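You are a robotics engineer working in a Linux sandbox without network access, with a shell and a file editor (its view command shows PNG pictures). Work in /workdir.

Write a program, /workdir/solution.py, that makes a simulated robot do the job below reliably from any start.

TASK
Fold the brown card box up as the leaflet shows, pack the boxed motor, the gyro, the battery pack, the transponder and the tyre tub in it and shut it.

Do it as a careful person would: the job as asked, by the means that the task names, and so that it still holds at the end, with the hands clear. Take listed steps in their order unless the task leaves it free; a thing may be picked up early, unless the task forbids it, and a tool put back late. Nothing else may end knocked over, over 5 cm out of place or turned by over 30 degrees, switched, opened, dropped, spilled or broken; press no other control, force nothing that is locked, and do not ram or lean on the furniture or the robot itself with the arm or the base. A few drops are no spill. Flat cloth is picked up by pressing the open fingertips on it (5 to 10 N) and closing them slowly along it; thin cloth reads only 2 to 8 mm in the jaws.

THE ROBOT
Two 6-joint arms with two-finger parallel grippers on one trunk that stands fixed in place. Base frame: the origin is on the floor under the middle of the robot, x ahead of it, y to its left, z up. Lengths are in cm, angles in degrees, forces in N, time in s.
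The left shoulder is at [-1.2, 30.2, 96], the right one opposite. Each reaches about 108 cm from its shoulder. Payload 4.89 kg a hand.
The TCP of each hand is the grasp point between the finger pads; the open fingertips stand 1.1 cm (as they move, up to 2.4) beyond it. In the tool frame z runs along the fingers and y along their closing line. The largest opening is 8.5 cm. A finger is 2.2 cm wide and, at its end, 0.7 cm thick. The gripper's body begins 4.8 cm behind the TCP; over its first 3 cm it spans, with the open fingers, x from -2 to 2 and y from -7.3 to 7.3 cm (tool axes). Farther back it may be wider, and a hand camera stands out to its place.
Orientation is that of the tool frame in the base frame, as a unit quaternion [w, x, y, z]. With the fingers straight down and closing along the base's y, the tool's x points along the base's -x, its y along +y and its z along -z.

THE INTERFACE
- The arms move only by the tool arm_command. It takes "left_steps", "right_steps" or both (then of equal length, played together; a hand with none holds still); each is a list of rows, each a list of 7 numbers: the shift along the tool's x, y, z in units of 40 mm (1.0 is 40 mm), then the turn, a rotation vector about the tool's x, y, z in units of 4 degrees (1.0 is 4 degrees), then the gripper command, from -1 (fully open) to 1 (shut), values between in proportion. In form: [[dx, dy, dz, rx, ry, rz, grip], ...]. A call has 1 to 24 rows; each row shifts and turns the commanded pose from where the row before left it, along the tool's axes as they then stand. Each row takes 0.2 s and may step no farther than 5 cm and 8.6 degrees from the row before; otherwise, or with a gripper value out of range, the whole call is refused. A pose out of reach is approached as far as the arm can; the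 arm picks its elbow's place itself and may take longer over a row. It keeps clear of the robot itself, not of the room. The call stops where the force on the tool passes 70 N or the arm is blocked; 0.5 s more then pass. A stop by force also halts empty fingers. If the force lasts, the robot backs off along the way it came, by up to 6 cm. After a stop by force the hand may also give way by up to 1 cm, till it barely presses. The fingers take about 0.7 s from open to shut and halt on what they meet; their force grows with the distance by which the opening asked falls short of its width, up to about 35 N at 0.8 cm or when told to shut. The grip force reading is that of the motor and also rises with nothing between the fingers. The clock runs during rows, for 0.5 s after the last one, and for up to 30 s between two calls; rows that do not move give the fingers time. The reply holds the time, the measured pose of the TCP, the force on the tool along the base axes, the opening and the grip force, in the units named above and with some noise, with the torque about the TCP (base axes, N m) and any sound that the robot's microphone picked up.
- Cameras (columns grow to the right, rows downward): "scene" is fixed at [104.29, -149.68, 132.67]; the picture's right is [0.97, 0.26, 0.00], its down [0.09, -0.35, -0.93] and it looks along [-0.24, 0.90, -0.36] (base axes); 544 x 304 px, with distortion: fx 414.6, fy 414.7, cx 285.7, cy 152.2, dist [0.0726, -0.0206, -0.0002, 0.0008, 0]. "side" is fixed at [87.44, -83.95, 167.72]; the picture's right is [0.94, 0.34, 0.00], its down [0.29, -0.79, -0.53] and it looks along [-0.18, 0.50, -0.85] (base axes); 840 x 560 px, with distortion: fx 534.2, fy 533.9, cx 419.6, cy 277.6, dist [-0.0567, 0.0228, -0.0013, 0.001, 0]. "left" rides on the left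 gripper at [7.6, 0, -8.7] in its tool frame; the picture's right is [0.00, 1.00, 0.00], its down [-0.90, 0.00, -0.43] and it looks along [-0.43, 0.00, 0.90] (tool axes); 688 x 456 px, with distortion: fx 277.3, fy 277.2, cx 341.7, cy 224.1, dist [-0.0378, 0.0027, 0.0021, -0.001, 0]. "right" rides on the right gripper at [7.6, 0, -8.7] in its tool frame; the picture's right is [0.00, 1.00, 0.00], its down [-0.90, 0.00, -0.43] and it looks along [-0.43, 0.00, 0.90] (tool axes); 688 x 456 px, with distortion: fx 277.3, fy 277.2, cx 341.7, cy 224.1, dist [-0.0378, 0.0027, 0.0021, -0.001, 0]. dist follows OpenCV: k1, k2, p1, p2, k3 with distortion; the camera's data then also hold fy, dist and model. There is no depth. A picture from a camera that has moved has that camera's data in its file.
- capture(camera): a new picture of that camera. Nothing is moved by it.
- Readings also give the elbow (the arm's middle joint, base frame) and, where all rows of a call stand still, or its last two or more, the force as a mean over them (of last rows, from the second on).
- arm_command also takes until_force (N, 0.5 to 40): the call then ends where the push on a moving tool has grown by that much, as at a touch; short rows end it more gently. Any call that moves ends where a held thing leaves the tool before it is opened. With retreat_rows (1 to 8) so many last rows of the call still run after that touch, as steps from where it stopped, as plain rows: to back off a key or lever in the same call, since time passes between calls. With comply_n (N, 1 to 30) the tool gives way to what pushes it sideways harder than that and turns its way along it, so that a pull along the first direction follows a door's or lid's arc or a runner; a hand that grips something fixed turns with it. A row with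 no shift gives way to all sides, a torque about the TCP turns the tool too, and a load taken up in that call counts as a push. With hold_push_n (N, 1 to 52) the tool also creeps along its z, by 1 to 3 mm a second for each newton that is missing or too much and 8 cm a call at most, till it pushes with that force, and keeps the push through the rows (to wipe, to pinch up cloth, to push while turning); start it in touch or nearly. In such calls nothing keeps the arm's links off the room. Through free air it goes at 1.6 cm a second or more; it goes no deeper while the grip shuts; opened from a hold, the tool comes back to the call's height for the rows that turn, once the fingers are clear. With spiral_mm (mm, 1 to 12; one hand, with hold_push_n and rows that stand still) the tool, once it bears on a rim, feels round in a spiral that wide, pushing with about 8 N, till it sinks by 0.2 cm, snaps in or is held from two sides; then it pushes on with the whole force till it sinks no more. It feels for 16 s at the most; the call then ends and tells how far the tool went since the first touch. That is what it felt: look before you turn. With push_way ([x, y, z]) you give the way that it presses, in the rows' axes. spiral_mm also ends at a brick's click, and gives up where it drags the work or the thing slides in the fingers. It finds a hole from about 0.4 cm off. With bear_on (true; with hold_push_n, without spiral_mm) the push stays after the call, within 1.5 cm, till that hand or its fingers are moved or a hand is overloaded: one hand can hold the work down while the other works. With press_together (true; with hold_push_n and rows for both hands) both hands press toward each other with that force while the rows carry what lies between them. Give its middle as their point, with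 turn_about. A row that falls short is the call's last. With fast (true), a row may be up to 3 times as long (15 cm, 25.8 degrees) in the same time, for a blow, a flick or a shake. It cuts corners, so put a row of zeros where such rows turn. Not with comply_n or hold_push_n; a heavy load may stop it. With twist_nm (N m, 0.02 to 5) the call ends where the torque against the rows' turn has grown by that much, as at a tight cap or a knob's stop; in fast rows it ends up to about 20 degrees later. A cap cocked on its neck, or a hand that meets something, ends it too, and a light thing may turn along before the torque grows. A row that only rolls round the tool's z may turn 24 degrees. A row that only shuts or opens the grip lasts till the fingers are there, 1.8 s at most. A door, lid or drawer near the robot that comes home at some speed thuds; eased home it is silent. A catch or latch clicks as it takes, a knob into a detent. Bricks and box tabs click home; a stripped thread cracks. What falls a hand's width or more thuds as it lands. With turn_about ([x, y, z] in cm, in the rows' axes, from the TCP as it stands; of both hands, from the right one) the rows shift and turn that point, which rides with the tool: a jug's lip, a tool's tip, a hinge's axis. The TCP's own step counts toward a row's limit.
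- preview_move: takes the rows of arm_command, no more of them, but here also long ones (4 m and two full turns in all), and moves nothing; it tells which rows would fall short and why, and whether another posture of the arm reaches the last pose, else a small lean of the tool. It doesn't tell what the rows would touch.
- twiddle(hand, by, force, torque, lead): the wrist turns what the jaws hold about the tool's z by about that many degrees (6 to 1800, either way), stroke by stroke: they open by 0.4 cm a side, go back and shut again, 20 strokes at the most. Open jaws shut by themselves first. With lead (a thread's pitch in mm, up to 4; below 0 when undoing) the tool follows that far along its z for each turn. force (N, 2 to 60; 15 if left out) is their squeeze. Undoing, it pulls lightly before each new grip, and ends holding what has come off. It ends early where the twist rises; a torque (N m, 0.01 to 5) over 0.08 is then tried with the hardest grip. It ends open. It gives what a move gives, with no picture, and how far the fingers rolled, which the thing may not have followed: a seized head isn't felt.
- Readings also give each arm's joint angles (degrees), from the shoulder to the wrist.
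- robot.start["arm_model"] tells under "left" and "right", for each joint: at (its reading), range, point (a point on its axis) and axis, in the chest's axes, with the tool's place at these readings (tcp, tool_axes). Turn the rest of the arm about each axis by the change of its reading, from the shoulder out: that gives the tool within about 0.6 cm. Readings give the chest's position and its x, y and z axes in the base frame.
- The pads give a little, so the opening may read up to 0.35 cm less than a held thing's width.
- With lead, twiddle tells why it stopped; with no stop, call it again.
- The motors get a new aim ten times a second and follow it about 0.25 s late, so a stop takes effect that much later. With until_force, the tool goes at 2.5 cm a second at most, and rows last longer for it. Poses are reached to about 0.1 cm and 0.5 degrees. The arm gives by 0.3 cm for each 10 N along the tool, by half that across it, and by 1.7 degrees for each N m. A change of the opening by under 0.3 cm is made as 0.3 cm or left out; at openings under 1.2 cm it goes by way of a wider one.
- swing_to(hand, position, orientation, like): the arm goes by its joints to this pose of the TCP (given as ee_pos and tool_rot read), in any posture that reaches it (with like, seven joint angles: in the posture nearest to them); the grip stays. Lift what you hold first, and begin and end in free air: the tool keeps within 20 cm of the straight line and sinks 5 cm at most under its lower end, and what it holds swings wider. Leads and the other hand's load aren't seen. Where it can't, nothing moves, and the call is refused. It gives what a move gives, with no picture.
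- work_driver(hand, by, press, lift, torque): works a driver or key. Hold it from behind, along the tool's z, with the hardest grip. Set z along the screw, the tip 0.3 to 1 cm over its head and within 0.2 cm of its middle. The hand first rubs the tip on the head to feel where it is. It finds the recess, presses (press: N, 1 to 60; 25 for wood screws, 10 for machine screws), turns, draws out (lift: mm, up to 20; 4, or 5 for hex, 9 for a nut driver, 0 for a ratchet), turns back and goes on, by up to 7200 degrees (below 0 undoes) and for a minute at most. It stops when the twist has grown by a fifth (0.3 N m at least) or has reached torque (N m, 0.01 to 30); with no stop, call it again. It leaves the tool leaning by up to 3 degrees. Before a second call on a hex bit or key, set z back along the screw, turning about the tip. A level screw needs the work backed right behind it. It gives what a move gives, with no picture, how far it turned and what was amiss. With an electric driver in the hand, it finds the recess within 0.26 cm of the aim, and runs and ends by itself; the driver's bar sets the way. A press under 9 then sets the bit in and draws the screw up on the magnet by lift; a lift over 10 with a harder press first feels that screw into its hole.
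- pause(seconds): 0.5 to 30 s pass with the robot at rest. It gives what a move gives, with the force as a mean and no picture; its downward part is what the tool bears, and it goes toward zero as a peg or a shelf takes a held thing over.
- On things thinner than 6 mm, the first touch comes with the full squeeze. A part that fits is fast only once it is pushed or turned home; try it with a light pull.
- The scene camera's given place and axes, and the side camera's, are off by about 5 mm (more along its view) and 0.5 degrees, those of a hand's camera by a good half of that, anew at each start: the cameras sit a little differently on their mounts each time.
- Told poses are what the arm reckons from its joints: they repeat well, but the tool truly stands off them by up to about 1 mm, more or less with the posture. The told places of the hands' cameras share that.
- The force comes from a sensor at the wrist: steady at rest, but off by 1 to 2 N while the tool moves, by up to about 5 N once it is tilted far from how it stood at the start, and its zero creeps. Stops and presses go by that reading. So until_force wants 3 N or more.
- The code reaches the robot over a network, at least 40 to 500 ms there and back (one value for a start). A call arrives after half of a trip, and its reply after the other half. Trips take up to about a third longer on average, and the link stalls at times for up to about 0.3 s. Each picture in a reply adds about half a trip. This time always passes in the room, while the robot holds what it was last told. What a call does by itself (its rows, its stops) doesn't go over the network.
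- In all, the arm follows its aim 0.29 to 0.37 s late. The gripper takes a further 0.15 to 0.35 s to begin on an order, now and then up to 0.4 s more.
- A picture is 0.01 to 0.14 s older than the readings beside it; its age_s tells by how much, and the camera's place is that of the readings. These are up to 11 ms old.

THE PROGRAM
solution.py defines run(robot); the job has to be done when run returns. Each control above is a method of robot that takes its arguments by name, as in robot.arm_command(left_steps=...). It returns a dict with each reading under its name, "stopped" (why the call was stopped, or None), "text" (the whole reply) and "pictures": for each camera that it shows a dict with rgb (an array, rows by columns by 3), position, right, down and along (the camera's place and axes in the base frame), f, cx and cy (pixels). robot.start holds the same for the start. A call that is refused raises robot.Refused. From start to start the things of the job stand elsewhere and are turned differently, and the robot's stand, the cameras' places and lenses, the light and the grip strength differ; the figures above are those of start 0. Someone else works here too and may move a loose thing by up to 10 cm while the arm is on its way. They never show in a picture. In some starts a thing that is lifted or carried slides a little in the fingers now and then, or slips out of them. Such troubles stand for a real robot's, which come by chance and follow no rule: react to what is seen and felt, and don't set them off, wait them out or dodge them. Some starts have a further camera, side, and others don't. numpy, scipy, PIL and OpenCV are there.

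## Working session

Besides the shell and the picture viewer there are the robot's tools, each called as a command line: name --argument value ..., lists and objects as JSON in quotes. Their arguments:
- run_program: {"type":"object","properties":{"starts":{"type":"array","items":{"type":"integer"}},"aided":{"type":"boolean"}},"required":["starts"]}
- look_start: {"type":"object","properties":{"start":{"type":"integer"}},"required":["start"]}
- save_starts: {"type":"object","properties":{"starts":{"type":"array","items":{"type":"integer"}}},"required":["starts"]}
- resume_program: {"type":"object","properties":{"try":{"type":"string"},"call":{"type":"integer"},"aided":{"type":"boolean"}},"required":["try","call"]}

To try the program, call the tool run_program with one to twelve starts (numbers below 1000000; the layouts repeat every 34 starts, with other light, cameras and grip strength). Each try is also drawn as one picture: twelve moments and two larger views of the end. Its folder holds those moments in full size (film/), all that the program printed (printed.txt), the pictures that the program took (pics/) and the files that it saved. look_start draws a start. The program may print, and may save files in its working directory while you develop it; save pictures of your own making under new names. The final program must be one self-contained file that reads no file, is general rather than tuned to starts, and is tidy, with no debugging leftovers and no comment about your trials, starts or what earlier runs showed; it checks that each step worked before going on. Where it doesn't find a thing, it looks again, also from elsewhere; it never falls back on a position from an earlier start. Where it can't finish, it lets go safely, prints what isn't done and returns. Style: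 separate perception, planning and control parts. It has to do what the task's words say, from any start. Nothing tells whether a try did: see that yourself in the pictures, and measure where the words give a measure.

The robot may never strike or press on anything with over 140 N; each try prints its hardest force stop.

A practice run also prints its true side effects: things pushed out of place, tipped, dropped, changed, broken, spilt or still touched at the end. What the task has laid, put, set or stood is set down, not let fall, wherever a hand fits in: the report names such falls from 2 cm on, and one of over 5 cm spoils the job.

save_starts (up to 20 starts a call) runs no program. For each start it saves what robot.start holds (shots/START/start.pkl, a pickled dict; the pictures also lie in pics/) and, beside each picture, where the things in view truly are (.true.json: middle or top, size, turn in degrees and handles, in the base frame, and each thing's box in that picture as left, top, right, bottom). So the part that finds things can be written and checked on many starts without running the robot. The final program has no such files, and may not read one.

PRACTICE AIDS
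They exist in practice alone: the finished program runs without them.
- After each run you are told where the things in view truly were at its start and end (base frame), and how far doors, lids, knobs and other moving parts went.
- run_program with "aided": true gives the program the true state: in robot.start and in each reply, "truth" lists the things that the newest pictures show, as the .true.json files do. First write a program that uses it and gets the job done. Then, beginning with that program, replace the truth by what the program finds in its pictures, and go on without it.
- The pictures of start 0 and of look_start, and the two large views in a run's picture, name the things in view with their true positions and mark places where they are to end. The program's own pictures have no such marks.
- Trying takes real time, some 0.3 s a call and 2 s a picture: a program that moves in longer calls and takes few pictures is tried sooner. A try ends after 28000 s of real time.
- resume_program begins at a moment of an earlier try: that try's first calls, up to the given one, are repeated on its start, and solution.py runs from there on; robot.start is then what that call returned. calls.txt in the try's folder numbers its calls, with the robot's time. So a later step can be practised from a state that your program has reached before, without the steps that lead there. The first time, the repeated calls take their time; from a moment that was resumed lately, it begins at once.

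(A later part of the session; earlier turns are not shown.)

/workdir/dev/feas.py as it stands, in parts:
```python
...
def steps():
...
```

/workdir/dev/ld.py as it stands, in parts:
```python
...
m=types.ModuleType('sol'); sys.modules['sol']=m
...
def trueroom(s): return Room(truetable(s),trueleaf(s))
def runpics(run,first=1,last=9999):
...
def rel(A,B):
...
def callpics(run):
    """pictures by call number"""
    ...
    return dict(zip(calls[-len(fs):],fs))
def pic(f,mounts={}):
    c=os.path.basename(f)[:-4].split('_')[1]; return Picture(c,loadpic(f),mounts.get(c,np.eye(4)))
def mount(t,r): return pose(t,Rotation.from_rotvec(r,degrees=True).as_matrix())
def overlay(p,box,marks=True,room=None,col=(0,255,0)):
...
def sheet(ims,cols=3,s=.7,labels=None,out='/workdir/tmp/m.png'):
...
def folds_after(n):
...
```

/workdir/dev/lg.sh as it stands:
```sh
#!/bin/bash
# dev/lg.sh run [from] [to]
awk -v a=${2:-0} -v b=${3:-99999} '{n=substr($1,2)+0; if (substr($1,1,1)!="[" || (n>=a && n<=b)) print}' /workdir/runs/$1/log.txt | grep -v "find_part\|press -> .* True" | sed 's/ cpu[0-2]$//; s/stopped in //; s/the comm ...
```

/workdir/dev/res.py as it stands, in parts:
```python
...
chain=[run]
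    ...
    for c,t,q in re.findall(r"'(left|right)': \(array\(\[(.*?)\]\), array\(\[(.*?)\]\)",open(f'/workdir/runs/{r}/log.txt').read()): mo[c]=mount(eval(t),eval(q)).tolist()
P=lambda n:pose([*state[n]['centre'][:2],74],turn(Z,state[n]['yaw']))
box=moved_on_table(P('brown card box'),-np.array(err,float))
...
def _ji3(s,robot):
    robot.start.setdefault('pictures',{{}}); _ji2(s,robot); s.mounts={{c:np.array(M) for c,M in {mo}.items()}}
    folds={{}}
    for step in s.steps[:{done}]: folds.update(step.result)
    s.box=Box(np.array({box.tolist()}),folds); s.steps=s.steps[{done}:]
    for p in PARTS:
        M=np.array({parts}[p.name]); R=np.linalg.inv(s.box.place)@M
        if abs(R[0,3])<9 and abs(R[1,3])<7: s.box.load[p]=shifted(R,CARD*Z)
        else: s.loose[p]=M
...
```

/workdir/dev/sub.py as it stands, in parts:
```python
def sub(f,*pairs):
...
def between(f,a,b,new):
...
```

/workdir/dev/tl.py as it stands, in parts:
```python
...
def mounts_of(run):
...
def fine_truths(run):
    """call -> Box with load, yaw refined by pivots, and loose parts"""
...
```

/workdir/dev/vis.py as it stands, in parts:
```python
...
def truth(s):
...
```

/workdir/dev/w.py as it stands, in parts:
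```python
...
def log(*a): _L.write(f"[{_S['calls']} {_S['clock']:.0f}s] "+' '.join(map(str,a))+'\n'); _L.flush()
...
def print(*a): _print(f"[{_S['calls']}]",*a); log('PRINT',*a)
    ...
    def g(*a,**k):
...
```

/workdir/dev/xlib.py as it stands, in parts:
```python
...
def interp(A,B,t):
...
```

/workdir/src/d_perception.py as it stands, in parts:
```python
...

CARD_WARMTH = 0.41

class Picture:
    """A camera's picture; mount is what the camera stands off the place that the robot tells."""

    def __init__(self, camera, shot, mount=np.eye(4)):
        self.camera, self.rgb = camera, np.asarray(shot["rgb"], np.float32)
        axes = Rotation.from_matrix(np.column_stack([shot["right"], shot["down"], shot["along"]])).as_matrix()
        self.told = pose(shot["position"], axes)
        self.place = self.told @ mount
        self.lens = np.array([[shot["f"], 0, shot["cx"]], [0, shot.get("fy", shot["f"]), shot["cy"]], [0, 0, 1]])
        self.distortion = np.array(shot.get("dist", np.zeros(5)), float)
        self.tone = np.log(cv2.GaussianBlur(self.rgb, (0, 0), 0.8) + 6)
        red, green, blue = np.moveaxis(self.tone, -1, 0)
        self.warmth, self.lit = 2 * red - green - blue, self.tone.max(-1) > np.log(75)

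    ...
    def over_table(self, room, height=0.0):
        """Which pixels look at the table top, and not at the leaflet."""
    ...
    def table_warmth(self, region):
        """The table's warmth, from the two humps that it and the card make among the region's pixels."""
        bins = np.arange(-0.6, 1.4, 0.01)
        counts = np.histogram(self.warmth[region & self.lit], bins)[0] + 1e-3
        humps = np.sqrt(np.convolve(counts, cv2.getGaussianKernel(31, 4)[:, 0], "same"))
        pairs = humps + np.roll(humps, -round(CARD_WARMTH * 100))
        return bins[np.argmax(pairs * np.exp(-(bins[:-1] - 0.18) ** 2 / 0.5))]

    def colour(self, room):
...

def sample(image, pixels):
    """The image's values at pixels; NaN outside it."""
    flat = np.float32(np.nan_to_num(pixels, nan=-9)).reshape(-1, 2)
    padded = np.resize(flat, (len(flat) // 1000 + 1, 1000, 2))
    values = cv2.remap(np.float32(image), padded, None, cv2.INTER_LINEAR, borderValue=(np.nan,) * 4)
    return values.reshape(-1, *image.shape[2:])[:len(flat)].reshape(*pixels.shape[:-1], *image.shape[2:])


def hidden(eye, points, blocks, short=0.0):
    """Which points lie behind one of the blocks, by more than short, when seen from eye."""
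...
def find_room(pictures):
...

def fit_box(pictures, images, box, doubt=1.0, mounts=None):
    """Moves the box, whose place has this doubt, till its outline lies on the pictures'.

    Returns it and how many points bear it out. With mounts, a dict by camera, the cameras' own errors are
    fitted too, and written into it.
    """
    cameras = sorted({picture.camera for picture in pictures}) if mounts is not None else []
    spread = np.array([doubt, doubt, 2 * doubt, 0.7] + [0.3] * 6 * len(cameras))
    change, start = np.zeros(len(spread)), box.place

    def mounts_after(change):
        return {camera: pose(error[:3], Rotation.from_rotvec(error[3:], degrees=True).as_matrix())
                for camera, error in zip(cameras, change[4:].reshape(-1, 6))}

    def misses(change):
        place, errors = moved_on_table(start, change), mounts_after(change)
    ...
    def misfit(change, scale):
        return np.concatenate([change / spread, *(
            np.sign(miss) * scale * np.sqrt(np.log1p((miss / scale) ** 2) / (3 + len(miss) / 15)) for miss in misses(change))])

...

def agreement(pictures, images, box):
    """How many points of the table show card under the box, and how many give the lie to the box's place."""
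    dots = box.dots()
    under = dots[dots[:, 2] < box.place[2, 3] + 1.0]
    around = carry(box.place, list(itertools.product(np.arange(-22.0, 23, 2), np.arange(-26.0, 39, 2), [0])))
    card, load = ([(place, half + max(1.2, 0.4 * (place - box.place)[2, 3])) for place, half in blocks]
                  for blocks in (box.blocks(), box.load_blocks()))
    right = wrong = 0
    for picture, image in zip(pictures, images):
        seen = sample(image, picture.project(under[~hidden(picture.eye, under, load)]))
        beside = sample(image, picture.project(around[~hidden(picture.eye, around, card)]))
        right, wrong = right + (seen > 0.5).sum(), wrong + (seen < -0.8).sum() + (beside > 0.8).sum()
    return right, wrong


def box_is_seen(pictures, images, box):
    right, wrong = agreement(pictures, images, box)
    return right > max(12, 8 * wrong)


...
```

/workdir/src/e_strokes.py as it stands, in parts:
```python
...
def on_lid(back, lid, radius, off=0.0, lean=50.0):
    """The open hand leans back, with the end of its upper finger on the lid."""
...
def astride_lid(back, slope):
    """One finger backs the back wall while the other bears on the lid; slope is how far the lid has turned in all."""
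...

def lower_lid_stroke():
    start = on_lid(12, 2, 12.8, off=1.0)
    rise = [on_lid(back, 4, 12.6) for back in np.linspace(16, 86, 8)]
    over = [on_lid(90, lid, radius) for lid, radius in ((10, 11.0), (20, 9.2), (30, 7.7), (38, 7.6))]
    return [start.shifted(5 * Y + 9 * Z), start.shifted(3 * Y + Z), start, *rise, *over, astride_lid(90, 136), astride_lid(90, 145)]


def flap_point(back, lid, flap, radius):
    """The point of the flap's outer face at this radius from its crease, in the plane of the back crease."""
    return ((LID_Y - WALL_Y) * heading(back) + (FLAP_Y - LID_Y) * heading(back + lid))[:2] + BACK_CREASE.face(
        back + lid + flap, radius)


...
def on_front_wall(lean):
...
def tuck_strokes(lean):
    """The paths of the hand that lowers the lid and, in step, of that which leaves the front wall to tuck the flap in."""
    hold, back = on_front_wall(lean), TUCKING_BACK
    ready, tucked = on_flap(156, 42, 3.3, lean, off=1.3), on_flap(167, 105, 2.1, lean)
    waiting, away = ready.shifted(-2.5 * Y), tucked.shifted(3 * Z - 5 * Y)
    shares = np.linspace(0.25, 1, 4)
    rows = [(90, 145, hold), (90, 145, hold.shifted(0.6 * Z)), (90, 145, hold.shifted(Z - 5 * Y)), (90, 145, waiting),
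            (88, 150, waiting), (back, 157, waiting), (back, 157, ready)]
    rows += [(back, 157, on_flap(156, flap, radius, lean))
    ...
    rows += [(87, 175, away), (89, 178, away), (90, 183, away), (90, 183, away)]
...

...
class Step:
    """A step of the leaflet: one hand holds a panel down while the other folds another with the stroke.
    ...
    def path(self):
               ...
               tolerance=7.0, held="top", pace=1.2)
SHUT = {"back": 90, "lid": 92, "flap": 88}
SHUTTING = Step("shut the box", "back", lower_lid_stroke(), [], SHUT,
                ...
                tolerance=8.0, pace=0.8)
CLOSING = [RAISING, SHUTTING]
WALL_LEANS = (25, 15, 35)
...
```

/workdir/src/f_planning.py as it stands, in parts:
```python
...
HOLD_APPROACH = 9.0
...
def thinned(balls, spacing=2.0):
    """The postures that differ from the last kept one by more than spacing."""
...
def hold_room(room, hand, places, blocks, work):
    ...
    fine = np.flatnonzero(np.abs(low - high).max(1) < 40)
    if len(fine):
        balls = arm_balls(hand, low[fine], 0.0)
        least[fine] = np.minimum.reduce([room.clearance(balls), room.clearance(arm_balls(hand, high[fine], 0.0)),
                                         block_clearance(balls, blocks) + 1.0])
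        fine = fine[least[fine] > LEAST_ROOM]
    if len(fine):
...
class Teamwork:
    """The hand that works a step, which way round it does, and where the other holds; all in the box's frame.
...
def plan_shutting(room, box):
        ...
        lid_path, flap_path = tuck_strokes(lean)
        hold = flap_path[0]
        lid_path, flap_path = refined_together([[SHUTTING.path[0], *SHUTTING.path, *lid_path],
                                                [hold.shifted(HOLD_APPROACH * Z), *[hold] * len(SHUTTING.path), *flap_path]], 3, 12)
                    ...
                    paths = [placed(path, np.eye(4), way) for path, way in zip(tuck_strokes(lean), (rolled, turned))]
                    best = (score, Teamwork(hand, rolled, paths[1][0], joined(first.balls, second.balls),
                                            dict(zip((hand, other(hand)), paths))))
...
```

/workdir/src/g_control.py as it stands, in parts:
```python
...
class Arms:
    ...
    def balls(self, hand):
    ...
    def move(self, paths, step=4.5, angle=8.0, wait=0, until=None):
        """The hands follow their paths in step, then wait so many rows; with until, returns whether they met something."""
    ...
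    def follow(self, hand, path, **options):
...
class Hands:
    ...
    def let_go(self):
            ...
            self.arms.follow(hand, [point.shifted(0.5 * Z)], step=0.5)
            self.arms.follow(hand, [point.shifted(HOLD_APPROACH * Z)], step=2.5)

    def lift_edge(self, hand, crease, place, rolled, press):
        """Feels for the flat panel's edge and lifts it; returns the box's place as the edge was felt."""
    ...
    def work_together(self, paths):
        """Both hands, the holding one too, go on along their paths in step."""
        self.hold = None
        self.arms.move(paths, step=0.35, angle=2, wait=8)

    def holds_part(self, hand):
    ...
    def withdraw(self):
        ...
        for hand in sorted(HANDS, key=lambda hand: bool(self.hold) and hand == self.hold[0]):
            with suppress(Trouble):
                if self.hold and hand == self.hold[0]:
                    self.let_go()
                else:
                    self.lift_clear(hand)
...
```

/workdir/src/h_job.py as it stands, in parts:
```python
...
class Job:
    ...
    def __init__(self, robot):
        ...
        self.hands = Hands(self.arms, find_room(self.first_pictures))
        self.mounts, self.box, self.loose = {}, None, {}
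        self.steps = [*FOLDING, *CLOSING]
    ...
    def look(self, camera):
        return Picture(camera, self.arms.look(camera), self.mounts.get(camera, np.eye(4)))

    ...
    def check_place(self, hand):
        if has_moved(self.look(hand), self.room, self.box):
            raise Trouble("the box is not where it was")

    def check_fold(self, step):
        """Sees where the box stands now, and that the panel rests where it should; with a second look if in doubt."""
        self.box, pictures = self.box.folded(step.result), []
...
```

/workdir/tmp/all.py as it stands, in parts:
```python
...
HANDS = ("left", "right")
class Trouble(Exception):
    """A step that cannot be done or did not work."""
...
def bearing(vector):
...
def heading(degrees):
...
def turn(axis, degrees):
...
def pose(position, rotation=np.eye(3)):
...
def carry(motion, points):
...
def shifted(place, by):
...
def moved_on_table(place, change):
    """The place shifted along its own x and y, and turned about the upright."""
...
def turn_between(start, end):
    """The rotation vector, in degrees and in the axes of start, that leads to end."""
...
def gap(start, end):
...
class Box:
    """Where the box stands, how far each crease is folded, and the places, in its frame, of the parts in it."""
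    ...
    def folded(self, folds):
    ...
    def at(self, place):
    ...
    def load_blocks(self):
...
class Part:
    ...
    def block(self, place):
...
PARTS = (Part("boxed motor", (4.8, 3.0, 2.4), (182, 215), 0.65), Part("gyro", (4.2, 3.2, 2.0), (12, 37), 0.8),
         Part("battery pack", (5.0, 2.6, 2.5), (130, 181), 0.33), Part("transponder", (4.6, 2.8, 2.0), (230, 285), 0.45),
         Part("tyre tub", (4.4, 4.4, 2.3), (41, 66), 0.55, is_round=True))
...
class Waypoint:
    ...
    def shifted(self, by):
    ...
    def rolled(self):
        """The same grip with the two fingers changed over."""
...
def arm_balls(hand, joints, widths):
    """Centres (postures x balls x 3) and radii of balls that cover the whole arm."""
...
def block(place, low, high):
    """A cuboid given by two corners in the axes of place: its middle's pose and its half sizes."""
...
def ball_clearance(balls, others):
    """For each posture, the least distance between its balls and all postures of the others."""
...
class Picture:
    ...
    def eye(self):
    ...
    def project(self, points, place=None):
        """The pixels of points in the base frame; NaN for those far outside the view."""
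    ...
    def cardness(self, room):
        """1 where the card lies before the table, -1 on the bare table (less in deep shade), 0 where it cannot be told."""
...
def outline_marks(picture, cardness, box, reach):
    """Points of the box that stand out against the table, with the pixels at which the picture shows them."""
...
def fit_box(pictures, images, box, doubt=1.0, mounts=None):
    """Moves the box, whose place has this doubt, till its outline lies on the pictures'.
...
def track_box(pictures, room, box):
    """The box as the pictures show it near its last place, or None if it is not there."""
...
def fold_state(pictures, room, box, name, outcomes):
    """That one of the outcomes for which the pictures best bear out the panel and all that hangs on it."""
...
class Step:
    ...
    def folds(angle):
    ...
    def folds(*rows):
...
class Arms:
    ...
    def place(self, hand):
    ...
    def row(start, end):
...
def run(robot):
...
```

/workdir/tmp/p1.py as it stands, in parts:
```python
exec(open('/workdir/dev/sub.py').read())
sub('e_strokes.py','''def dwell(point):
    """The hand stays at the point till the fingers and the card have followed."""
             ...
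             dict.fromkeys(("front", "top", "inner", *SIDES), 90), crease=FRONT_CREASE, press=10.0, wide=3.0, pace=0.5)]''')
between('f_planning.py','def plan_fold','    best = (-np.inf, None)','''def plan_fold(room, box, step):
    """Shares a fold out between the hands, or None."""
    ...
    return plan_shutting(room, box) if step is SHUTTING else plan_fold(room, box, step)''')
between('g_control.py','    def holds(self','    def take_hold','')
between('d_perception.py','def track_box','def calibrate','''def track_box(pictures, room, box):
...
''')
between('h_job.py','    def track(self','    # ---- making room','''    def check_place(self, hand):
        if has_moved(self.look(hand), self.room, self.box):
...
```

```bash
cd /workdir/dev; cat > a.py <<'E'
from tl import *
import re
for run in('060_start0','060_start3','060_start15','060_start25'):
    st=int(run.split('start')[1]); room=trueroom(st); T=fine_truths(run); C=callpics(run); mo=mounts_of(run)
    calls=sorted({int(x) for x in re.findall(r'\[(\d+) \d+s\] fold_state',open(f'/workdir/runs/{run}/log.txt').read())})
    # oracle mounts
    om={}
    for cam in HANDS:
        marks=[]
        for n,f in list(C.items()):
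            if cam in f and n in T and n>25:
                p=pic(f,mo); k=m.outline_marks(p,p.cardness(room),T[n],6)
                if len(k[0])>40: marks.append((p,carry(T[n].place,k[0]),k[1],k[2]))
        def res(x): return np.concatenate([x[:6]/3]+[np.nan_to_num(((p.project(P,p.told@mount(x[:3],x[3:6]))-F)*N).sum(1)+x[6]) for p,P,F,N in marks])
        r=least_squares(res,np.zeros(7),loss='cauchy'); om[cam]=mount(r.x[:3],r.x[3:6])
        print(run,cam,len(marks),'oracle',r.x,'cal',mo[cam][:3,3],turn_between(np.eye(4),mo[cam]),'rms',np.median(abs(r.fun)).round(2))
    for n in calls:
        out=[]
        for M in(mo,om):
            p=pic(C[n],M); f,s=m.fit_box([p],[p.cardness(room)],T[n],.3); out.append(rel(T[n].place,f.place))
        print('  ',n,p.camera,s,*out)
E
time python a.py
```

```text
060_start0 left 21 oracle [ 0.03 -0.37 -0.8   0.13  0.03 -0.01 -0.55] cal [ 0.08 -0.16 -0.57] [0.25 0.1  0.12] rms 0.71
060_start0 right 33 oracle [ 0.26 -0.24  0.59 -0.23  0.3  -0.54 -0.88] cal [ 0.25 -0.09  0.36] [-0.08 -0.03 -0.13] rms 0.89
   78 right 228 [ 0.16 -0.13 -0.35] [ 0.1   0.04 -0.  ]
   109 right 205 [ 0.05 -0.08 -0.22] [0.04 0.   0.12]
   130 right 232 [ 0.17 -0.11 -0.3 ] [0.11 0.03 0.06]
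   151 right 197 [ 0.01 -0.07 -0.17] [ 0.07 -0.01  0.22]
   172 right 212 [-0.   -0.04 -0.31] [0.05 0.09 0.06]
   194 left 216 [-0.22  0.16 -0.07] [-0.37  0.03  0.05]
   222 right 193 [ 0.2   0.36 -0.22] [0.17 0.01 0.17]
   252 right 194 [ 0.21  0.34 -0.24] [0.15 0.02 0.04]
   256 right 179 [-0.1  -0.12 -0.22] [-0.17 -0.07  0.11]
   284 right 207 [ 0.23  0.32 -0.09] [0.1  0.05 0.22]
060_start3 left 19 oracle [ 0.34 -0.19  0.   -0.28  0.01 -0.27 -0.93] cal [ 0.34 -0.08  0.04] [ 0.01 -0.02 -0.08] rms 0.81
060_start3 right 51 oracle [-0.17  0.33 -0.46 -0.   -0.05  0.02 -0.52] cal [-0.12  0.14 -0.31] [-0.17 -0.14  0.  ] rms 0.48
   84 right 129 [-0.11  0.04  0.  ] [-0.05  0.12 -0.  ]
   111 right 151 [-0.06 -0.02  0.12] [-0.03  0.06  0.11]
   114 right 147 [0.   0.06 0.03] [-0.06  0.06  0.03]
   139 right 159 [-0.08  0.01  0.09] [-0.05  0.1   0.05]
   160 right 139 [-0.02  0.01  0.08] [0.04 0.1  0.04]
   182 right 162 [-0.05  0.01  0.12] [-0.01  0.11  0.06]
   203 right 145 [-0.11  0.    0.03] [-0.05  0.06 -0.01]
   222 right 145 [-0.04 -0.02  0.14] [-0.01  0.05  0.11]
   252 right 133 [0.02 0.02 0.16] [0.   0.1  0.15]
   286 right 142 [-0.08 -0.    0.06] [-0.08  0.05  0.08]
   315 right 166 [-0.12 -0.   -0.01] [-0.07  0.03 -0.06]
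   341 right 196 [-0.08  0.01  0.01] [-0.05  0.05 -0.03]
   368 left 142 [-0.17 -0.09 -0.03] [-0.1  -0.09 -0.04]
   494 left 142 [-0.19 -0.13  0.11] [-0.14 -0.12  0.12]
   515 right 147 [-0.05  0.07  0.01] [-0.    0.06  0.01]
   518 right 101 [-0.03  0.08 -0.01] [-0.03  0.04 -0.  ]
060_start15 left 13 oracle [ 0.26 -0.12  0.46 -0.27 -0.21  0.    0.97] cal [-0.01 -0.08  0.53] [-0.05  0.   -0.05] rms 1.08
060_start15 right 27 oracle [ 0.11 -0.15  0.29  0.07  0.31  0.15 -0.6 ] cal [ 0.21 -0.01  0.18] [0.05 0.24 0.01] rms 0.52
   81 right 236 [0.07 0.08 0.16] [-0.06  0.    0.08]
   112 right 207 [0.11 0.   0.13] [ 0.01 -0.06  0.04]
   133 right 231 [0.15 0.07 0.07] [ 0.04 -0.01 -0.02]
   156 right 208 [0.11 0.01 0.14] [0.01 0.01 0.06]
   178 left 208 [ 0.15 -0.11  0.16] [0.19 0.02 0.08]
060_start25 left 38 oracle [-0.26  0.06 -0.21 -0.06 -0.12 -0.21 -0.69] cal [-0.31  0.07 -0.16] [ 0.05 -0.11 -0.11] rms 0.5
060_start25 right 55 oracle [-0.02 -0.32 -0.36 -0.2   0.04  0.23  0.08] cal [ 0.03 -0.2  -0.18] [ 0.04 -0.1   0.1 ] rms 0.47
   92 right 180 [-0.13 -0.17  0.15] [-0.16 -0.02  0.14]
   124 left 135 [-0.   -0.03 -0.1 ] [ 0.03 -0.   -0.04]
   145 left 159 [ 0.   -0.05 -0.05] [0.03 0.   0.01]
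   167 left 164 [ 0.07  0.02 -0.08] [0.01 0.01 0.01]
   188 left 140 [ 0.09  0.11 -0.04] [0.06 0.09 0.05]
   210 right 140 [-0.05  0.02  0.15] [-0.08 -0.02  0.03]
   237 left 115 [ 0.05 -0.06 -0.27] [ 0.   -0.06 -0.18]
   270 left 153 [ 0.11  0.   -0.09] [ 0.06 -0.01 -0.02]
   295 right 162 [-0.01 -0.09  0.02] [-0.01  0.    0.02]
   298 left 156 [ 0.01  0.04 -0.21] [ 0.01 -0.   -0.11]
   332 right 202 [-0.03 -0.14  0.23] [-0.03 -0.05  0.22]
   362 right 150 [-0.01  0.    0.2 ] [-0.03 -0.03  0.16]
   390 right 171 [ 0.03 -0.08  0.07] [-0.01 -0.03  0.06]
   496 right 99 [-0.15 -0.02  0.4 ] [-0.18 -0.01  0.35]
   519 right 136 [ 0.03 -0.07  0.03] [-0.   -0.04  0.02]
   522 left 117 [ 0.1   0.06 -0.01] [0.08 0.02 0.02]
   560 right 108 [ 0.03 -0.04  0.01] [-0.   -0.02  0.01]
   562 left 83 [ 0.03  0.06 -0.01] [0.02 0.03 0.01]
   626 right 100 [ 0.03 -0.06  0.01] [ 0.01 -0.04  0.01]
   629 left 91 [ 0.05  0.04 -0.01] [0.03 0.   0.  ]
real	0m21.285s
user	0m19.985s
sys	0m1.427s
```

```bash
cd /workdir/dev; grep -h "calibrate" ../runs/060*/log.txt | cut -c1-70; cat > a.py <<'E'
from tl import *
import re,inspect
src=open('/workdir/src/d_perception.py').read(); i=src.index('def fit_box'); j=src.index('def agreement'); base=src[i:j]
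data=[]
for run in('060_start0','060_start3','060_start15','060_start25'):
    st=int(run.split('start')[1]); room=trueroom(st); T=fine_truths(run); C=callpics(run); log=open(f'/workdir/runs/{run}/log.txt').read()
    calls=sorted({int(x) for x in re.findall(r'\[(\d+) \d+s\] fold_state',log)})[:13]
    c=int(re.findall(r'\[(\d+) \d+s\] calibrate',log)[-1]); cal=[n for n in C if n<=c][-4:]
    P=[pic(C[n]) for n in cal]; Q=[pic(C[n]) for n in calls]
    print(run,[(p.camera,round(bearing((np.linalg.inv(T[c].place)@p.place)[:3,0])),round(np.degrees(np.arccos(-p.place[2,2])))) for p in P])
    data.append((room,T[c],P,[p.cardness(room) for p in P],Q,[q.cardness(room) for q in Q],[T[n] for n in calls]))
for name,reps in(('base',()),('prior',('[0.3] * 6','[0.25,0.25,0.5,0.2,0.2,0.2]')),('prior+w',('[0.3] * 6','[0.25,0.25,0.5,0.2,0.2,0.2]','(3 + len(miss) / 15)','(2 + len(miss) / 50)')),('prior+w2',('[0.3] * 6','[0.25,0.25,0.5,0.2,0.2,0.2]','(3 + len(miss) / 15)','(1 + len(miss) / 150)'))):
    s=base
    for a,b in zip(reps[::2],reps[1::2]): assert a in s; s=s.replace(a,b)
    exec(s,m.__dict__); out=[]
    for room,box,P,I,Q,J,B in data:
        mo={}
        for p in P: p.place=p.told
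        m.fit_box(P,I,box,mounts=mo); E=[]
        for q,j,b in zip(Q,J,B):
            q.place=q.told@mo[q.camera]; E.append(rel(b.place,m.fit_box([q],[j],b,.3)[0].place))
        out.append(np.sqrt((np.array(E)**2).mean(0)))
    print(name,*out)
E
time python a.py
```

```text
[6 16s] calibrate -> n4 True boxerr [-0.21 -0.1 ] -0.1{'left': (array(
[48 124s] calibrate -> n4 True boxerr [0.1  0.12] 0.7{'left': (array([
[6 17s] calibrate -> n4 True boxerr [-0.2   0.08] 0.2{'left': (array([
[52 148s] calibrate -> n4 True boxerr [-0.18  0.08] 0.0{'left': (array
[6 16s] calibrate -> n4 True boxerr [-0.    0.03] -0.4{'left': (array(
[64 164s] calibrate -> n4 True boxerr [-0.04 -0.05] -0.2{'left': (arra
[5 15s] calibrate -> n4 True boxerr [0.14 0.01] 0.3{'left': (array([ 0
[55 170s] calibrate -> n4 True boxerr [0.07 0.06] -0.2{'left': (array(
060_start0 [('left', -44, 28), ('left', 40, 69), ('right', 14, 14), ('right', 112, 25)]
060_start3 [('left', -84, 21), ('left', 156, 33), ('right', 6, 14), ('right', 103, 25)]
060_start15 [('left', 43, 29), ('left', 140, 19), ('right', 13, 14), ('right', 111, 25)]
060_start25 [('left', -108, 14), ('left', -12, 18), ('right', -139, 14), ('right', -41, 25)]
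base [0.16 0.21 0.24] [0.09 0.04 0.08] [0.12 0.07 0.13] [0.07 0.09 0.15]
prior [0.16 0.21 0.27] [0.09 0.04 0.09] [0.12 0.06 0.12] [0.07 0.07 0.17]
prior+w [0.18 0.23 0.26] [0.09 0.05 0.09] [0.14 0.06 0.17] [0.07 0.08 0.19]
prior+w2 [0.18 0.25 0.23] [0.1  0.05 0.11] [0.15 0.07 0.25] [0.08 0.09 0.18]
real	0m12.769s
user	0m12.456s
sys	0m0.473s
```

```bash
cd /workdir/dev; python - <<'E'
exec(open('/workdir/dev/sub.py').read())
sub('d_perception.py','''    """A camera's picture; mount is what the camera stands off the place that the robot tells."""

    def __init__(self, camera, shot, mount=np.eye(4)):
        self.camera, self.rgb = camera, np.asarray(shot["rgb"], np.float32)
''','''    """A camera's picture.

    mount is what the camera stands off the place that the robot tells, and usual_warmth how the table
    has looked to it, if that is known.
    """

    def __init__(self, camera, shot, mount=np.eye(4), usual_warmth=None):
        self.camera, self.rgb, self.usual_warmth = camera, np.asarray(shot["rgb"], np.float32), usual_warmth
''','''        return bins[np.argmax(pairs * np.exp(-(bins[:-1] - 0.18) ** 2 / 0.5))]
''','''        expected, spread = (PALE_WARMTH, 0.7) if self.usual_warmth is None else (self.usual_warmth, 0.25)
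        return bins[np.argmax(pairs * np.exp(-((bins[:-1] - expected) / spread) ** 2))]
''','CARD_WARMTH = 0.41','PALE_WARMTH, CARD_WARMTH = 0.18, 0.41')
between('d_perception.py','def agreement','def box_is_seen','''def agreement(pictures, images, box, clutter=()):
    """How many points of the box show card, and how many points of the table give the lie to the box's place."""
    dots = box.dots()
    under = dots[dots[:, 2] < box.place[2, 3] + 1.0]
    around = carry(box.place, list(itertools.product(np.arange(-22.0, 23, 2), np.arange(-26.0, 39, 2), [0])))
    card, things = ([(place, half + max(1.2, 0.4 * (place - box.place)[2, 3])) for place, half in blocks]
                    for blocks in (box.blocks(), [*box.load_blocks(), *clutter]))
    right = wrong = 0
    for picture, image in zip(pictures, images):
        covered = sample(image, picture.project(under[~hidden(picture.eye, under, things)]))
        beside = sample(image, picture.project(around[~hidden(picture.eye, around, card + things)]))
        right += (sample(image, picture.project(dots)) > 0.5).sum()
        wrong += (covered < -0.8).sum() + (beside > 0.8).sum()
    return right, wrong


''')
between('e_strokes.py','def lower_lid_stroke','def flap_point','''def lower_lid_stroke():
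    start = on_lid(12, 2, 12.8, off=1.0)
    rise = [on_lid(back, 4, np.interp(back, (56, 86), (12.6, 10.5))) for back in np.linspace(16, 86, 8)]
    over = [on_lid(90, lid, radius) for lid, radius in ((10, 9.9), (20, 8.8), (30, 7.7), (38, 7.6))]
    return [start.shifted(5 * Y + 9 * Z), start.shifted(3 * Y + Z), start, *rise, *over,
            astride_lid(90, 136), astride_lid(90, 145)]


''')
sub('e_strokes.py','rows = [(90, 145, hold), (90, 145, hold.shifted(0.6 * Z)),','rows = [(90, 145, hold.shifted(0.6 * Z)),')
between('e_strokes.py','SHUT = {','CLOSING = ','''SHUT = {"back": 88, "lid": 94, "flap": 84}
LID_STATES = [
    *({"back": 87, "lid": lid, "flap": 89} for lid in range(70, 93, 2)),
    *({"back": back, "lid": lid, "flap": 55} for back in range(12, 44, 2) for lid in (0, 4, 8)),
    *({"back": back, "lid": lid, "flap": 55} for back in range(44, 55, 2) for lid in range(0, 57, 2)),
]
SHUTTING = Step("shut the box", "back", lower_lid_stroke(), [], SHUT, [SHUT, *LID_STATES], tolerance=7.0, pace=0.8)
''')
sub('f_planning.py','''        hold = flap_path[0]
''','''        hold = on_front_wall(lean)
''','Teamwork(hand, rolled, paths[1][0], joined','Teamwork(hand, rolled, hold.rolled() if turned else hold, joined',
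'''    if len(fine):
        least[fine] = np.minimum(least[fine], ball_clearance(arm_balls(hand, low[fine], 0.0), thinned(work.balls)))
''','''    if len(fine):
        finish = (work.balls[0][-1:], work.balls[1])
        least[fine] = np.minimum.reduce([least[fine], ball_clearance(arm_balls(hand, low[fine], 0.0), thinned(work.balls)),
                                         ball_clearance(arm_balls(hand, high[fine], 0.0), finish)])
''')
sub('g_control.py','''            self.arms.follow(hand, [point.shifted(HOLD_APPROACH * Z)], step=2.5)

    def lift_edge''','''            with suppress(Trouble):
                self.arms.follow(hand, [point.shifted(HOLD_APPROACH * Z)], step=2.5)

    def lift_edge''','''        """Both hands, the holding one too, go on along their paths in step."""
        self.hold = None
        self.arms.move(paths, step=0.35, angle=2, wait=8)
''','''        """The holding hand leaves its hold, and both go on along their paths in step unless the card resists."""
        (holder, _), self.hold = self.hold, None
        self.arms.follow(holder, paths[holder][:1], step=0.5, wait=2)
        if self.arms.move(paths, step=0.35, angle=2, wait=2, until=16):
            raise Trouble("the card does not give way")
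''')
sub('h_job.py','self.mounts, self.box, self.loose = {}, None, {}','self.mounts, self.warmths = {}, {}\n        self.box, self.loose = None, {}',
'self.mounts.get(camera, np.eye(4)))','self.mounts.get(camera, np.eye(4)), self.warmths.get(camera))',
'''            raise Trouble("the box is not where it was")

    def make_room''','''            raise Trouble("the box is not where it was")
        self.warmths = usual_warmths(pictures, self.room)

    def make_room''')
sub('d_perception.py','''def sample(image''','''def usual_warmths(pictures, room):
    """How warm the table looks to each camera, from pictures that show both it and the card."""
    return {camera: np.median([picture.table_warmth(picture.over_table(room)) for picture in pictures if picture.camera == camera])
            for camera in {picture.camera for picture in pictures}}


def sample(image''')
sub('../dev/res.py',"s.steps=s.steps[{done}:]","s.steps=s.steps[{done}:]; s.warmths={warm}","P=lambda n:","C=callpics(chain[0]); c=int(re.findall(r'\\[(\\d+) \\d+s\\] calibrate',open(f'/workdir/runs/{chain[0]}/log.txt').read())[-1]); warm={k:float(v) for k,v in usual_warmths([pic(C[n]) for n in C if n<=c][-4:],room).items()}\nP=lambda n:")
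sub('../dev/ld.py',"def pic(f,mounts={}):","def pic(f,mounts={},warm={}):","mounts.get(c,np.eye(4)))","mounts.get(c,np.eye(4)),warm.get(c))")
E
cat >> tl.py <<'E'
def setup(run):
    """room as estimated, truths, pictures by call (lazy), log"""
    st=int(run.split('start')[1]); T=fine_truths(run); C=callpics(run); root=run
    while os.path.exists(f'/workdir/runs/{root}/parent'): root=open(f'/workdir/runs/{root}/parent').read().split()[0]
    R=callpics(root); log=open(f'/workdir/runs/{root}/log.txt').read(); mo=mounts_of(root)
    first=[p for p in runpics(root,0,0) if p.camera!='side']; c0,*_,c=[int(x) for x in re.findall(r'\[(\d+) \d+s\] calibrate',log)]
    room=find_room(first+[pic(R[n]) for n in R if n<=c0][:2]); warm=usual_warmths([pic(R[n]) for n in R if n<=c][-4:],room)
    return room,T,C,(lambda n:pic(C[n],mo,warm if n>c else {})),open(f'/workdir/runs/{run}/log.txt').read()
E
./rs.sh 060_start25 496 12 "(0.1,0.2,0.3)"
```

```text
(no output)
```

resume_program --try "060_start25" --call 496 --aided true

```text
start 25: the program ran to its end; ended at 1410 s after 32 calls; force stops 0; side effects: none; picture: runs/065_start25/film.png
truly, at the start (base frame, cm): brown card box middle [64.8, -24.8, 74.1], turned -133.0 degrees; boxed motor middle [99.1, -62.2, 75.2], turned -9.0 degrees; brown card box inside top [64.9, -24.9, 74.3], turned -133.0 degrees; gyro middle [102.4, -39.7, 75.0], turned 26.0 degrees; battery pack middle [96.6, -52.3, 75.2], turned -86.0 degrees; transponder middle [59.4, -0.8, 75.0], turned 39.0 degrees; tyre tub middle [41.3, 3.4, 75.1], turned -153.0 degrees; brown card box left front ear middle [65.7, -9.1, 74.1], turned to -0.0 degrees (shut 90.0, open 0.0); brown card box right back ear middle [63.8, -40.5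, 74.1], turned to 0.0 degrees (shut 90.0, open 0.0); card box leaflet middle [86.1, -10.5, 88.5], turned -44.0 degrees; brown card box right lid wing middle [71.8, -46.4, 74.1], turned to 0.0 degrees (shut 90.0, open 0.0); brown card box right side middle [56.5, -33.8, 74.1], turned to -0.0 degrees (shut 90.0, open 0.0); brown card box inner wall middle [53.2, -14.2, 74.1], turned to -0.0 degrees (shut 90.0, open 0.0); brown card box left side middle [73.0, -15.8, 74.1], turned to 0.0 degrees (shut 90.0, open 0.0); brown card box wall top middle [55.3, -16.1, 74.1], turned to -0.0 degrees (shut 90.0, open 0.0); brown card box front wall middle [57.4, -18.1, 74.1], turned to -0.0 degrees (shut 90.0, open 0.0)
truly, at the end (base frame, cm): brown card box middle [50.6, -20.5, 74.1], turned -131.0 degrees; boxed motor middle [45.6, -21.8, 75.5], turned -41.0 degrees; brown card box inside top [50.7, -20.6, 74.3], turned -131.0 degrees; gyro middle [49.1, -18.0, 75.3], turned -41.0 degrees; battery pack middle [50.1, -25.7, 75.5], turned -41.0 degrees; transponder middle [53.6, -22.2, 75.3], turned -41.0 degrees; tyre tub middle [54.3, -16.4, 75.4], turned -153.0 degrees; brown card box wall top middle [45.2, -15.9, 79.3], turned to 87.4 degrees (shut 90.0, open 0.0); brown card box front wall middle [44.9, -15.6, 76.7], turned to 89.5 degrees (shut 90.0, open 0.0); brown card box inner wall middle [45.4, -16.1, 76.8], turned to 92.8 degrees (shut 90.0, open 0.0); brown card box lid flap middle [45.8, -16.4, 76.8], turned to 84.8 degrees (shut 90.0, open 0.0); brown card box lid middle [51.1, -21.0, 79.1], turned to 93.8 degrees (shut 90.0, open 0.0); brown card box right lid wing middle [45.0, -27.6, 77.1], turned to 95.6 degrees (shut 90.0, open 0.0); brown card box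 right side middle [44.2, -27.8, 76.7], turned to 89.5 degrees (shut 90.0, open 0.0); brown card box left lid wing middle [56.8, -14.0, 77.1], turned to 96.5 degrees (shut 90.0, open 0.0); brown card box left side middle [56.9, -13.2, 76.7], turned to 90.0 degrees (shut 90.0, open 0.0)
truly, parts that move: brown card box left front ear turns from 90 (shut) to 0 (open) degrees: -0 at the start, -0 to 90.9 on the way, 89.6 at the end; brown card box right back ear turns from 90 (shut) to 0 (open) degrees: 0 at the start, 0 to 92.4 on the way, 89.4 at the end; brown card box right lid wing turns from 90 (shut) to 0 (open) degrees: 0 at the start, 0 to 96.3 on the way, 95.6 at the end; brown card box right side turns from 90 (shut) to 0 (open) degrees: -0 at the start, -0 to 89.6 on the way, 89.5 at the end; brown card box inner wall turns from 90 (shut) to 0 (open) degrees: -0 at the start, -0 to 95.2 on the way, 92.8 at the end; brown card box left side turns from 90 (shut) to 0 (open) degrees: 0 at the start, 0 to 90.1 on the way, 90 at the end; brown card box wall top turns from 90 (shut) to 0 (open) degrees: -0 at the start, -0 to 87.4 on the way, 87.4 at the end; brown card box front wall turns from 90 (shut) to 0 (open) degrees: -0 at the start, -0 to 90.5 on the way, 89.5 at the end
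[527] The box is folded, packed and shut.
```

```bash
cd /workdir; W=250 dev/lg.sh 065_start25
```

```text
[496 0s] plan_place -> 1 steps (30.4,6.3,-86)
[496 0s] take_up ======== shut the box
[498 1320s] check_place -> left boxerr [0.1 0.2] 0.3
[505 1334s] check_place -> right boxerr [0.1 0.2] 0.3
[507 1338s] take_up -> right rolled False hold [ 0.   -8.53  7.71] lean 25
[519 1387s] fold_state -> {back: 87, lid: 90, flap: 89} n1 truth {lid: 94, right lid wing: 96, right back ear: 89, right side: 90, back wall: 88, wall top: 87, lid flap: 85, inner wall: 93, left back ear: 90}
[519 1387s] fold_state -> {back: 88, lid: 94, flap: 84} n1 truth {lid: 94, right lid wing: 96, right back ear: 89, right side: 90, back wall: 88, wall top: 87, lid flap: 85, inner wall: 93, left back ear: 90}
[519 1387s] check_fold -> boxerr [-0.09  0.08] 0.2
[527 1408s] extra views {wall top: 87, front wall: 90, inner wall: 93, lid flap: 85, lid: 94, right lid wing: 96, right side: 90, left lid wing: 96, left side: 90}
[527 1408s] PRINT The box is folded, packed and shut.
[528 1410s] END cpu 4.428533478
```

```bash
cd /workdir/dev; cat > a.py <<'E'
from tl import *
for run,a in(('060_start3',512),('060_start25',516),('065_start25',516)):
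    room,T,C,P,log=setup(run)
    for n in [n for n in C if n>a][:22]:
        p=P(n); b=T[n]; tr=(round(b.folds['back']),round(b.folds['lid']))
        box=Box(moved_on_table(b.place,(.2,.3,.5)),folds_after(11),b.load); t=time.time()
        f=fold_state([p],room,box,'back',SHUTTING.outcomes); t=time.time()-t
        k=track_box([p],room,box.folded(f)); g=fold_state([p],room,k,'back',SHUTTING.outcomes) if k else None
        print(run[:3],n,p.camera,'lean',round(np.degrees(np.arccos(-p.place[2,2]))),tr,(f['back'],f['lid']),k and rel(b.place,k.place),g and (g['back'],g['lid']),[int(x) for x in m.agreement([p],[p.cardness(room)],b)])
print(t)
E
time python a.py
```

```text
060 515 right lean 14 (46, 26) (48, 24) [0.1  0.18 0.49] (48, 24) [80, 0]
060 518 right lean 16 (46, 26) (50, 22) [0.11 0.15 0.49] (50, 22) [81, 0]
060 520 right lean 14 (46, 26) (50, 22) [0.09 0.16 0.49] (46, 26) [114, 0]
060 522 right lean 33 (46, 26) (87, 88) [-0.01  0.21  0.37] (87, 90) [51, 0]
060 524 right lean 59 (46, 26) (46, 28) [0.17 0.18 0.47] (44, 30) [72, 0]
060 527 left lean 14 (46, 26) (50, 22) [-0.07  0.3   0.51] (50, 22) [107, 0]
060 529 right lean 7 (46, 26) (48, 26) [0.27 0.86 0.3 ] (46, 30) [88, 0]
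060 533 right lean 50 (46, 26) (44, 36) None None [55, 0]
060 535 left lean 14 (46, 26) (87, 86) [-0.08  0.27  0.49] (50, 22) [115, 0]
060 539 right lean 8 (46, 26) (50, 22) [0.23 0.42 0.46] (52, 20) [78, 0]
060 543 right lean 51 (46, 26) (46, 36) None None [50, 0]
060 550 left lean 54 (46, 26) (50, 22) None None [7, 0]
060 557 right lean 14 (46, 26) (87, 88) [-0.06  0.3   0.45] (87, 90) [112, 0]
060 559 right lean 1 (46, 26) (46, 26) [0.13 0.28 0.51] (48, 24) [76, 0]
060 563 right lean 51 (46, 26) (44, 38) None None [48, 0]
060 569 left lean 54 (46, 26) (48, 24) None None [24, 0]
060 576 right lean 14 (45, 25) (87, 88) [-0.04  0.31  0.41] (87, 90) [113, 0]
060 578 right lean 1 (45, 25) (50, 22) [0.18 0.24 0.52] (54, 16) [74, 0]
060 582 right lean 51 (45, 25) (46, 36) None None [56, 0]
060 589 left lean 55 (45, 25) (48, 24) None None [8, 0]
060 519 right lean 14 (86, 77) (87, 74) [0.17 0.09 0.54] (87, 74) [161, 0]
060 522 left lean 1 (86, 77) (87, 76) [0.19 0.21 0.48] (87, 76) [143, 0]
060 525 right lean 14 (86, 77) (87, 76) [0.15 0.08 0.52] (87, 74) [150, 0]
060 529 left lean 33 (86, 77) (87, 76) [0.13 0.23 0.37] (87, 76) [129, 0]
060 531 left lean 38 (86, 77) (87, 76) [0.19 0.21 0.49] (87, 76) [144, 0]
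060 533 right lean 14 (86, 77) (87, 76) [0.11 0.15 0.53] (87, 76) [127, 0]
060 535 right lean 28 (86, 77) (87, 70) [0.14 0.16 0.54] (87, 70) [64, 0]
060 538 left lean 50 (86, 77) (87, 76) [0.16 0.16 0.51] (87, 76) [139, 0]
060 546 right lean 54 (86, 77) (87, 74) [-0.   -0.2   0.74] (87, 74) [120, 0]
060 560 right lean 14 (50, 45) (54, 40) [0.17 0.12 0.51] (52, 42) [100, 0]
060 562 left lean 1 (50, 45) (52, 42) [0.15 0.19 0.49] (50, 44) [68, 0]
060 565 right lean 14 (50, 45) (54, 40) [0.16 0.13 0.49] (52, 42) [85, 0]
060 569 right lean 18 (50, 45) (44, 52) None None [62, 0]
060 572 right lean 19 (50, 45) (54, 40) [0.01 0.2  0.46] (52, 42) [71, 0]
060 574 right lean 14 (50, 45) (52, 42) [0.05 0.18 0.49] (50, 44) [101, 0]
060 576 right lean 28 (50, 45) (52, 40) [0.14 0.38 0.5 ] (50, 44) [59, 0]
060 578 right lean 21 (50, 45) (88, 94) None None [0, 0]
060 581 right lean 14 (50, 45) (87, 76) None None [46, 0]
060 584 right lean 14 (50, 45) (44, 20) None None [0, 0]
060 586 right lean 14 (50, 45) (87, 76) None None [43, 0]
060 588 right lean 14 (50, 45) (52, 42) [0.16 0.26 0.5 ] (52, 42) [51, 0]
060 590 right lean 14 (50, 45) (44, 52) [0.   0.16 0.48] (48, 46) [117, 0]
065 519 right lean 14 (88, 94) (87, 86) [0.2  0.   0.52] (87, 92) [141, 0]
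065 521 right lean 14 (88, 94) (87, 86) [ 0.23 -0.02  0.54] (87, 88) [147, 0]
065 523 left lean 33 (88, 94) (88, 94) [0.07 0.19 0.39] (88, 94) [142, 0]
065 527 right lean 31 (88, 94) (88, 94) [0.17 0.15 0.52] (88, 94) [115, 0]
0.39329028129577637
real	0m39.575s
user	0m39.537s
sys	0m0.468s
```

```bash
cd /workdir/dev; cat > b.py <<'E'
from tl import *
rng=np.random.default_rng(0); R=[]
for run in('060_start0','060_start3','060_start15','060_start25'):
    room,T,C,P,log=setup(run); print(run,rel(trueroom(int(run.split('start')[1])).table,room.table))
    parts={}
    for l in open(f'/workdir/runs/{run}/truth.jsonl'):
        n,TT=json.loads(l)
        for t in TT:
            for p in PARTS:
                if t['name']==p.name: parts[p]=pose([*t['centre'][:2],74],turn(Z,t['yaw']))
        if not re.search(rf'\[{n} \d+s\] check_place',log): continue
        p=P(n); im=[p.cardness(room)]; cl=[q.block(M) for q,M in parts.items()]; row=[]
        for d in(.45,2,4,8):
            b=T[n].at(moved_on_table(T[n].place,(*(d*heading(rng.uniform(0,360)))[:2],rng.normal()*d)))
            r,w=m.agreement([p],im,b,cl); f,s=m.fit_box([p],im,b); row.append((r,w,s,gap(f.place,b.place)[0]))
        R.append(row)
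        if row[0][1]>2 or row[0][3]>.9: print('  ',n,np.array(row[0]))
R=np.array(R); np.save('../tmp/hm.npy',R)
for a,b in((3,.02),(5,.03),(8,.05)):
    al=(R[...,1]>a+b*R[...,0])|((R[...,2]>30)&(R[...,3]>1.2)); print(a,b,al.mean(0),len(R))
E
time python b.py
```

```text
060_start0 [ 0.66  0.41 -0.11]
   51 [153.     9.    93.     0.53]
   59 [169.     0.    68.     1.04]
   81 [113.    10.   138.     0.61]
   89 [129.    5.  120.    0.6]
   112 [147.     7.   131.     0.82]
   154 [143.    10.   135.     0.61]
   196 [159.     3.   140.     0.58]
   334 [145.     5.   106.     0.56]
060_start3 [ 0.26 -0.21 -0.15]
   8 [143.     6.   105.     0.45]
   16 [143.     8.   109.     0.48]
   24 [143.     5.   108.     0.53]
   36 [120.     3.    88.     0.41]
   66 [109.     7.    47.     0.65]
   88 [87.    5.   83.    0.54]
   129 [114.     3.    60.     0.38]
   170 [62.    3.   75.    0.49]
   233 [104.     3.    65.     0.54]
   323 [85.   10.   92.    0.66]
   371 [111.     3.    84.     0.46]
   391 [76.    3.   76.    0.68]
060_start15 [-0.04 -0.25  0.23]
   20 [164.     6.   104.     0.62]
   63 [177.     5.    85.     0.59]
   137 [133.     4.   130.     0.59]
   144 [74.   3.  89.   0.5]
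   160 [155.    4.  102.    0.6]
   182 [151.     3.   145.     0.76]
   290 [138.     4.   125.     0.67]
060_start25 [ 0.5   0.22 -0.04]
   95 [113.    3.  143.    0.5]
   127 [108.     3.    71.     0.59]
   219 [93.    4.   73.    0.55]
   272 [64.    6.   71.    0.47]
   306 [66.    7.   76.    0.51]
   335 [50.    6.   93.    0.52]
   487 [108.     9.   106.     0.47]
   505 [103.     4.    92.     0.52]
3 0.02 [0.1  0.93 0.91 0.96] 134
5 0.03 [0.04 0.91 0.84 0.94] 134
8 0.05 [0.   0.9  0.77 0.9 ] 134
real	0m35.135s
user	0m35.272s
sys	0m0.752s
```

```bash
cd /workdir/dev; cat > b.py <<'E'
from tl import *
ims=[];L=[]
for run,calls in(('060_start0',(81,51)),('060_start3',(323,16)),('060_start25',(487,306))):
    room,T,C,P,log=setup(run)
    for n in calls:
        p=P(n); im=p.cardness(room); box=T[n].at(moved_on_table(T[n].place,(.3,.3,0))); dots=box.dots(); under=dots[dots[:,2]<75]
        around=carry(box.place,list(itertools.product(np.arange(-22.0,23,2),np.arange(-26.0,39,2),[0])))
        card=[(pl,h+max(1.2,.4*(pl-box.place)[2,3])) for pl,h in box.blocks()]; around=around[~hidden(p.eye,around,card)]
        o=overlay(p,box,False)
        for pts,bad,c in((under,sample(im,p.project(under))<-.8,(0,0,255)),(around,sample(im,p.project(around))>.8,(255,0,255))):
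            for u in p.project(pts[bad]): cv2.circle(o,tuple(np.int32(u)),5,c,2)
        ims.append(o); L.append(n)
sheet(ims,3,.7,L)
E
python b.py
```

```text
(no output)
```

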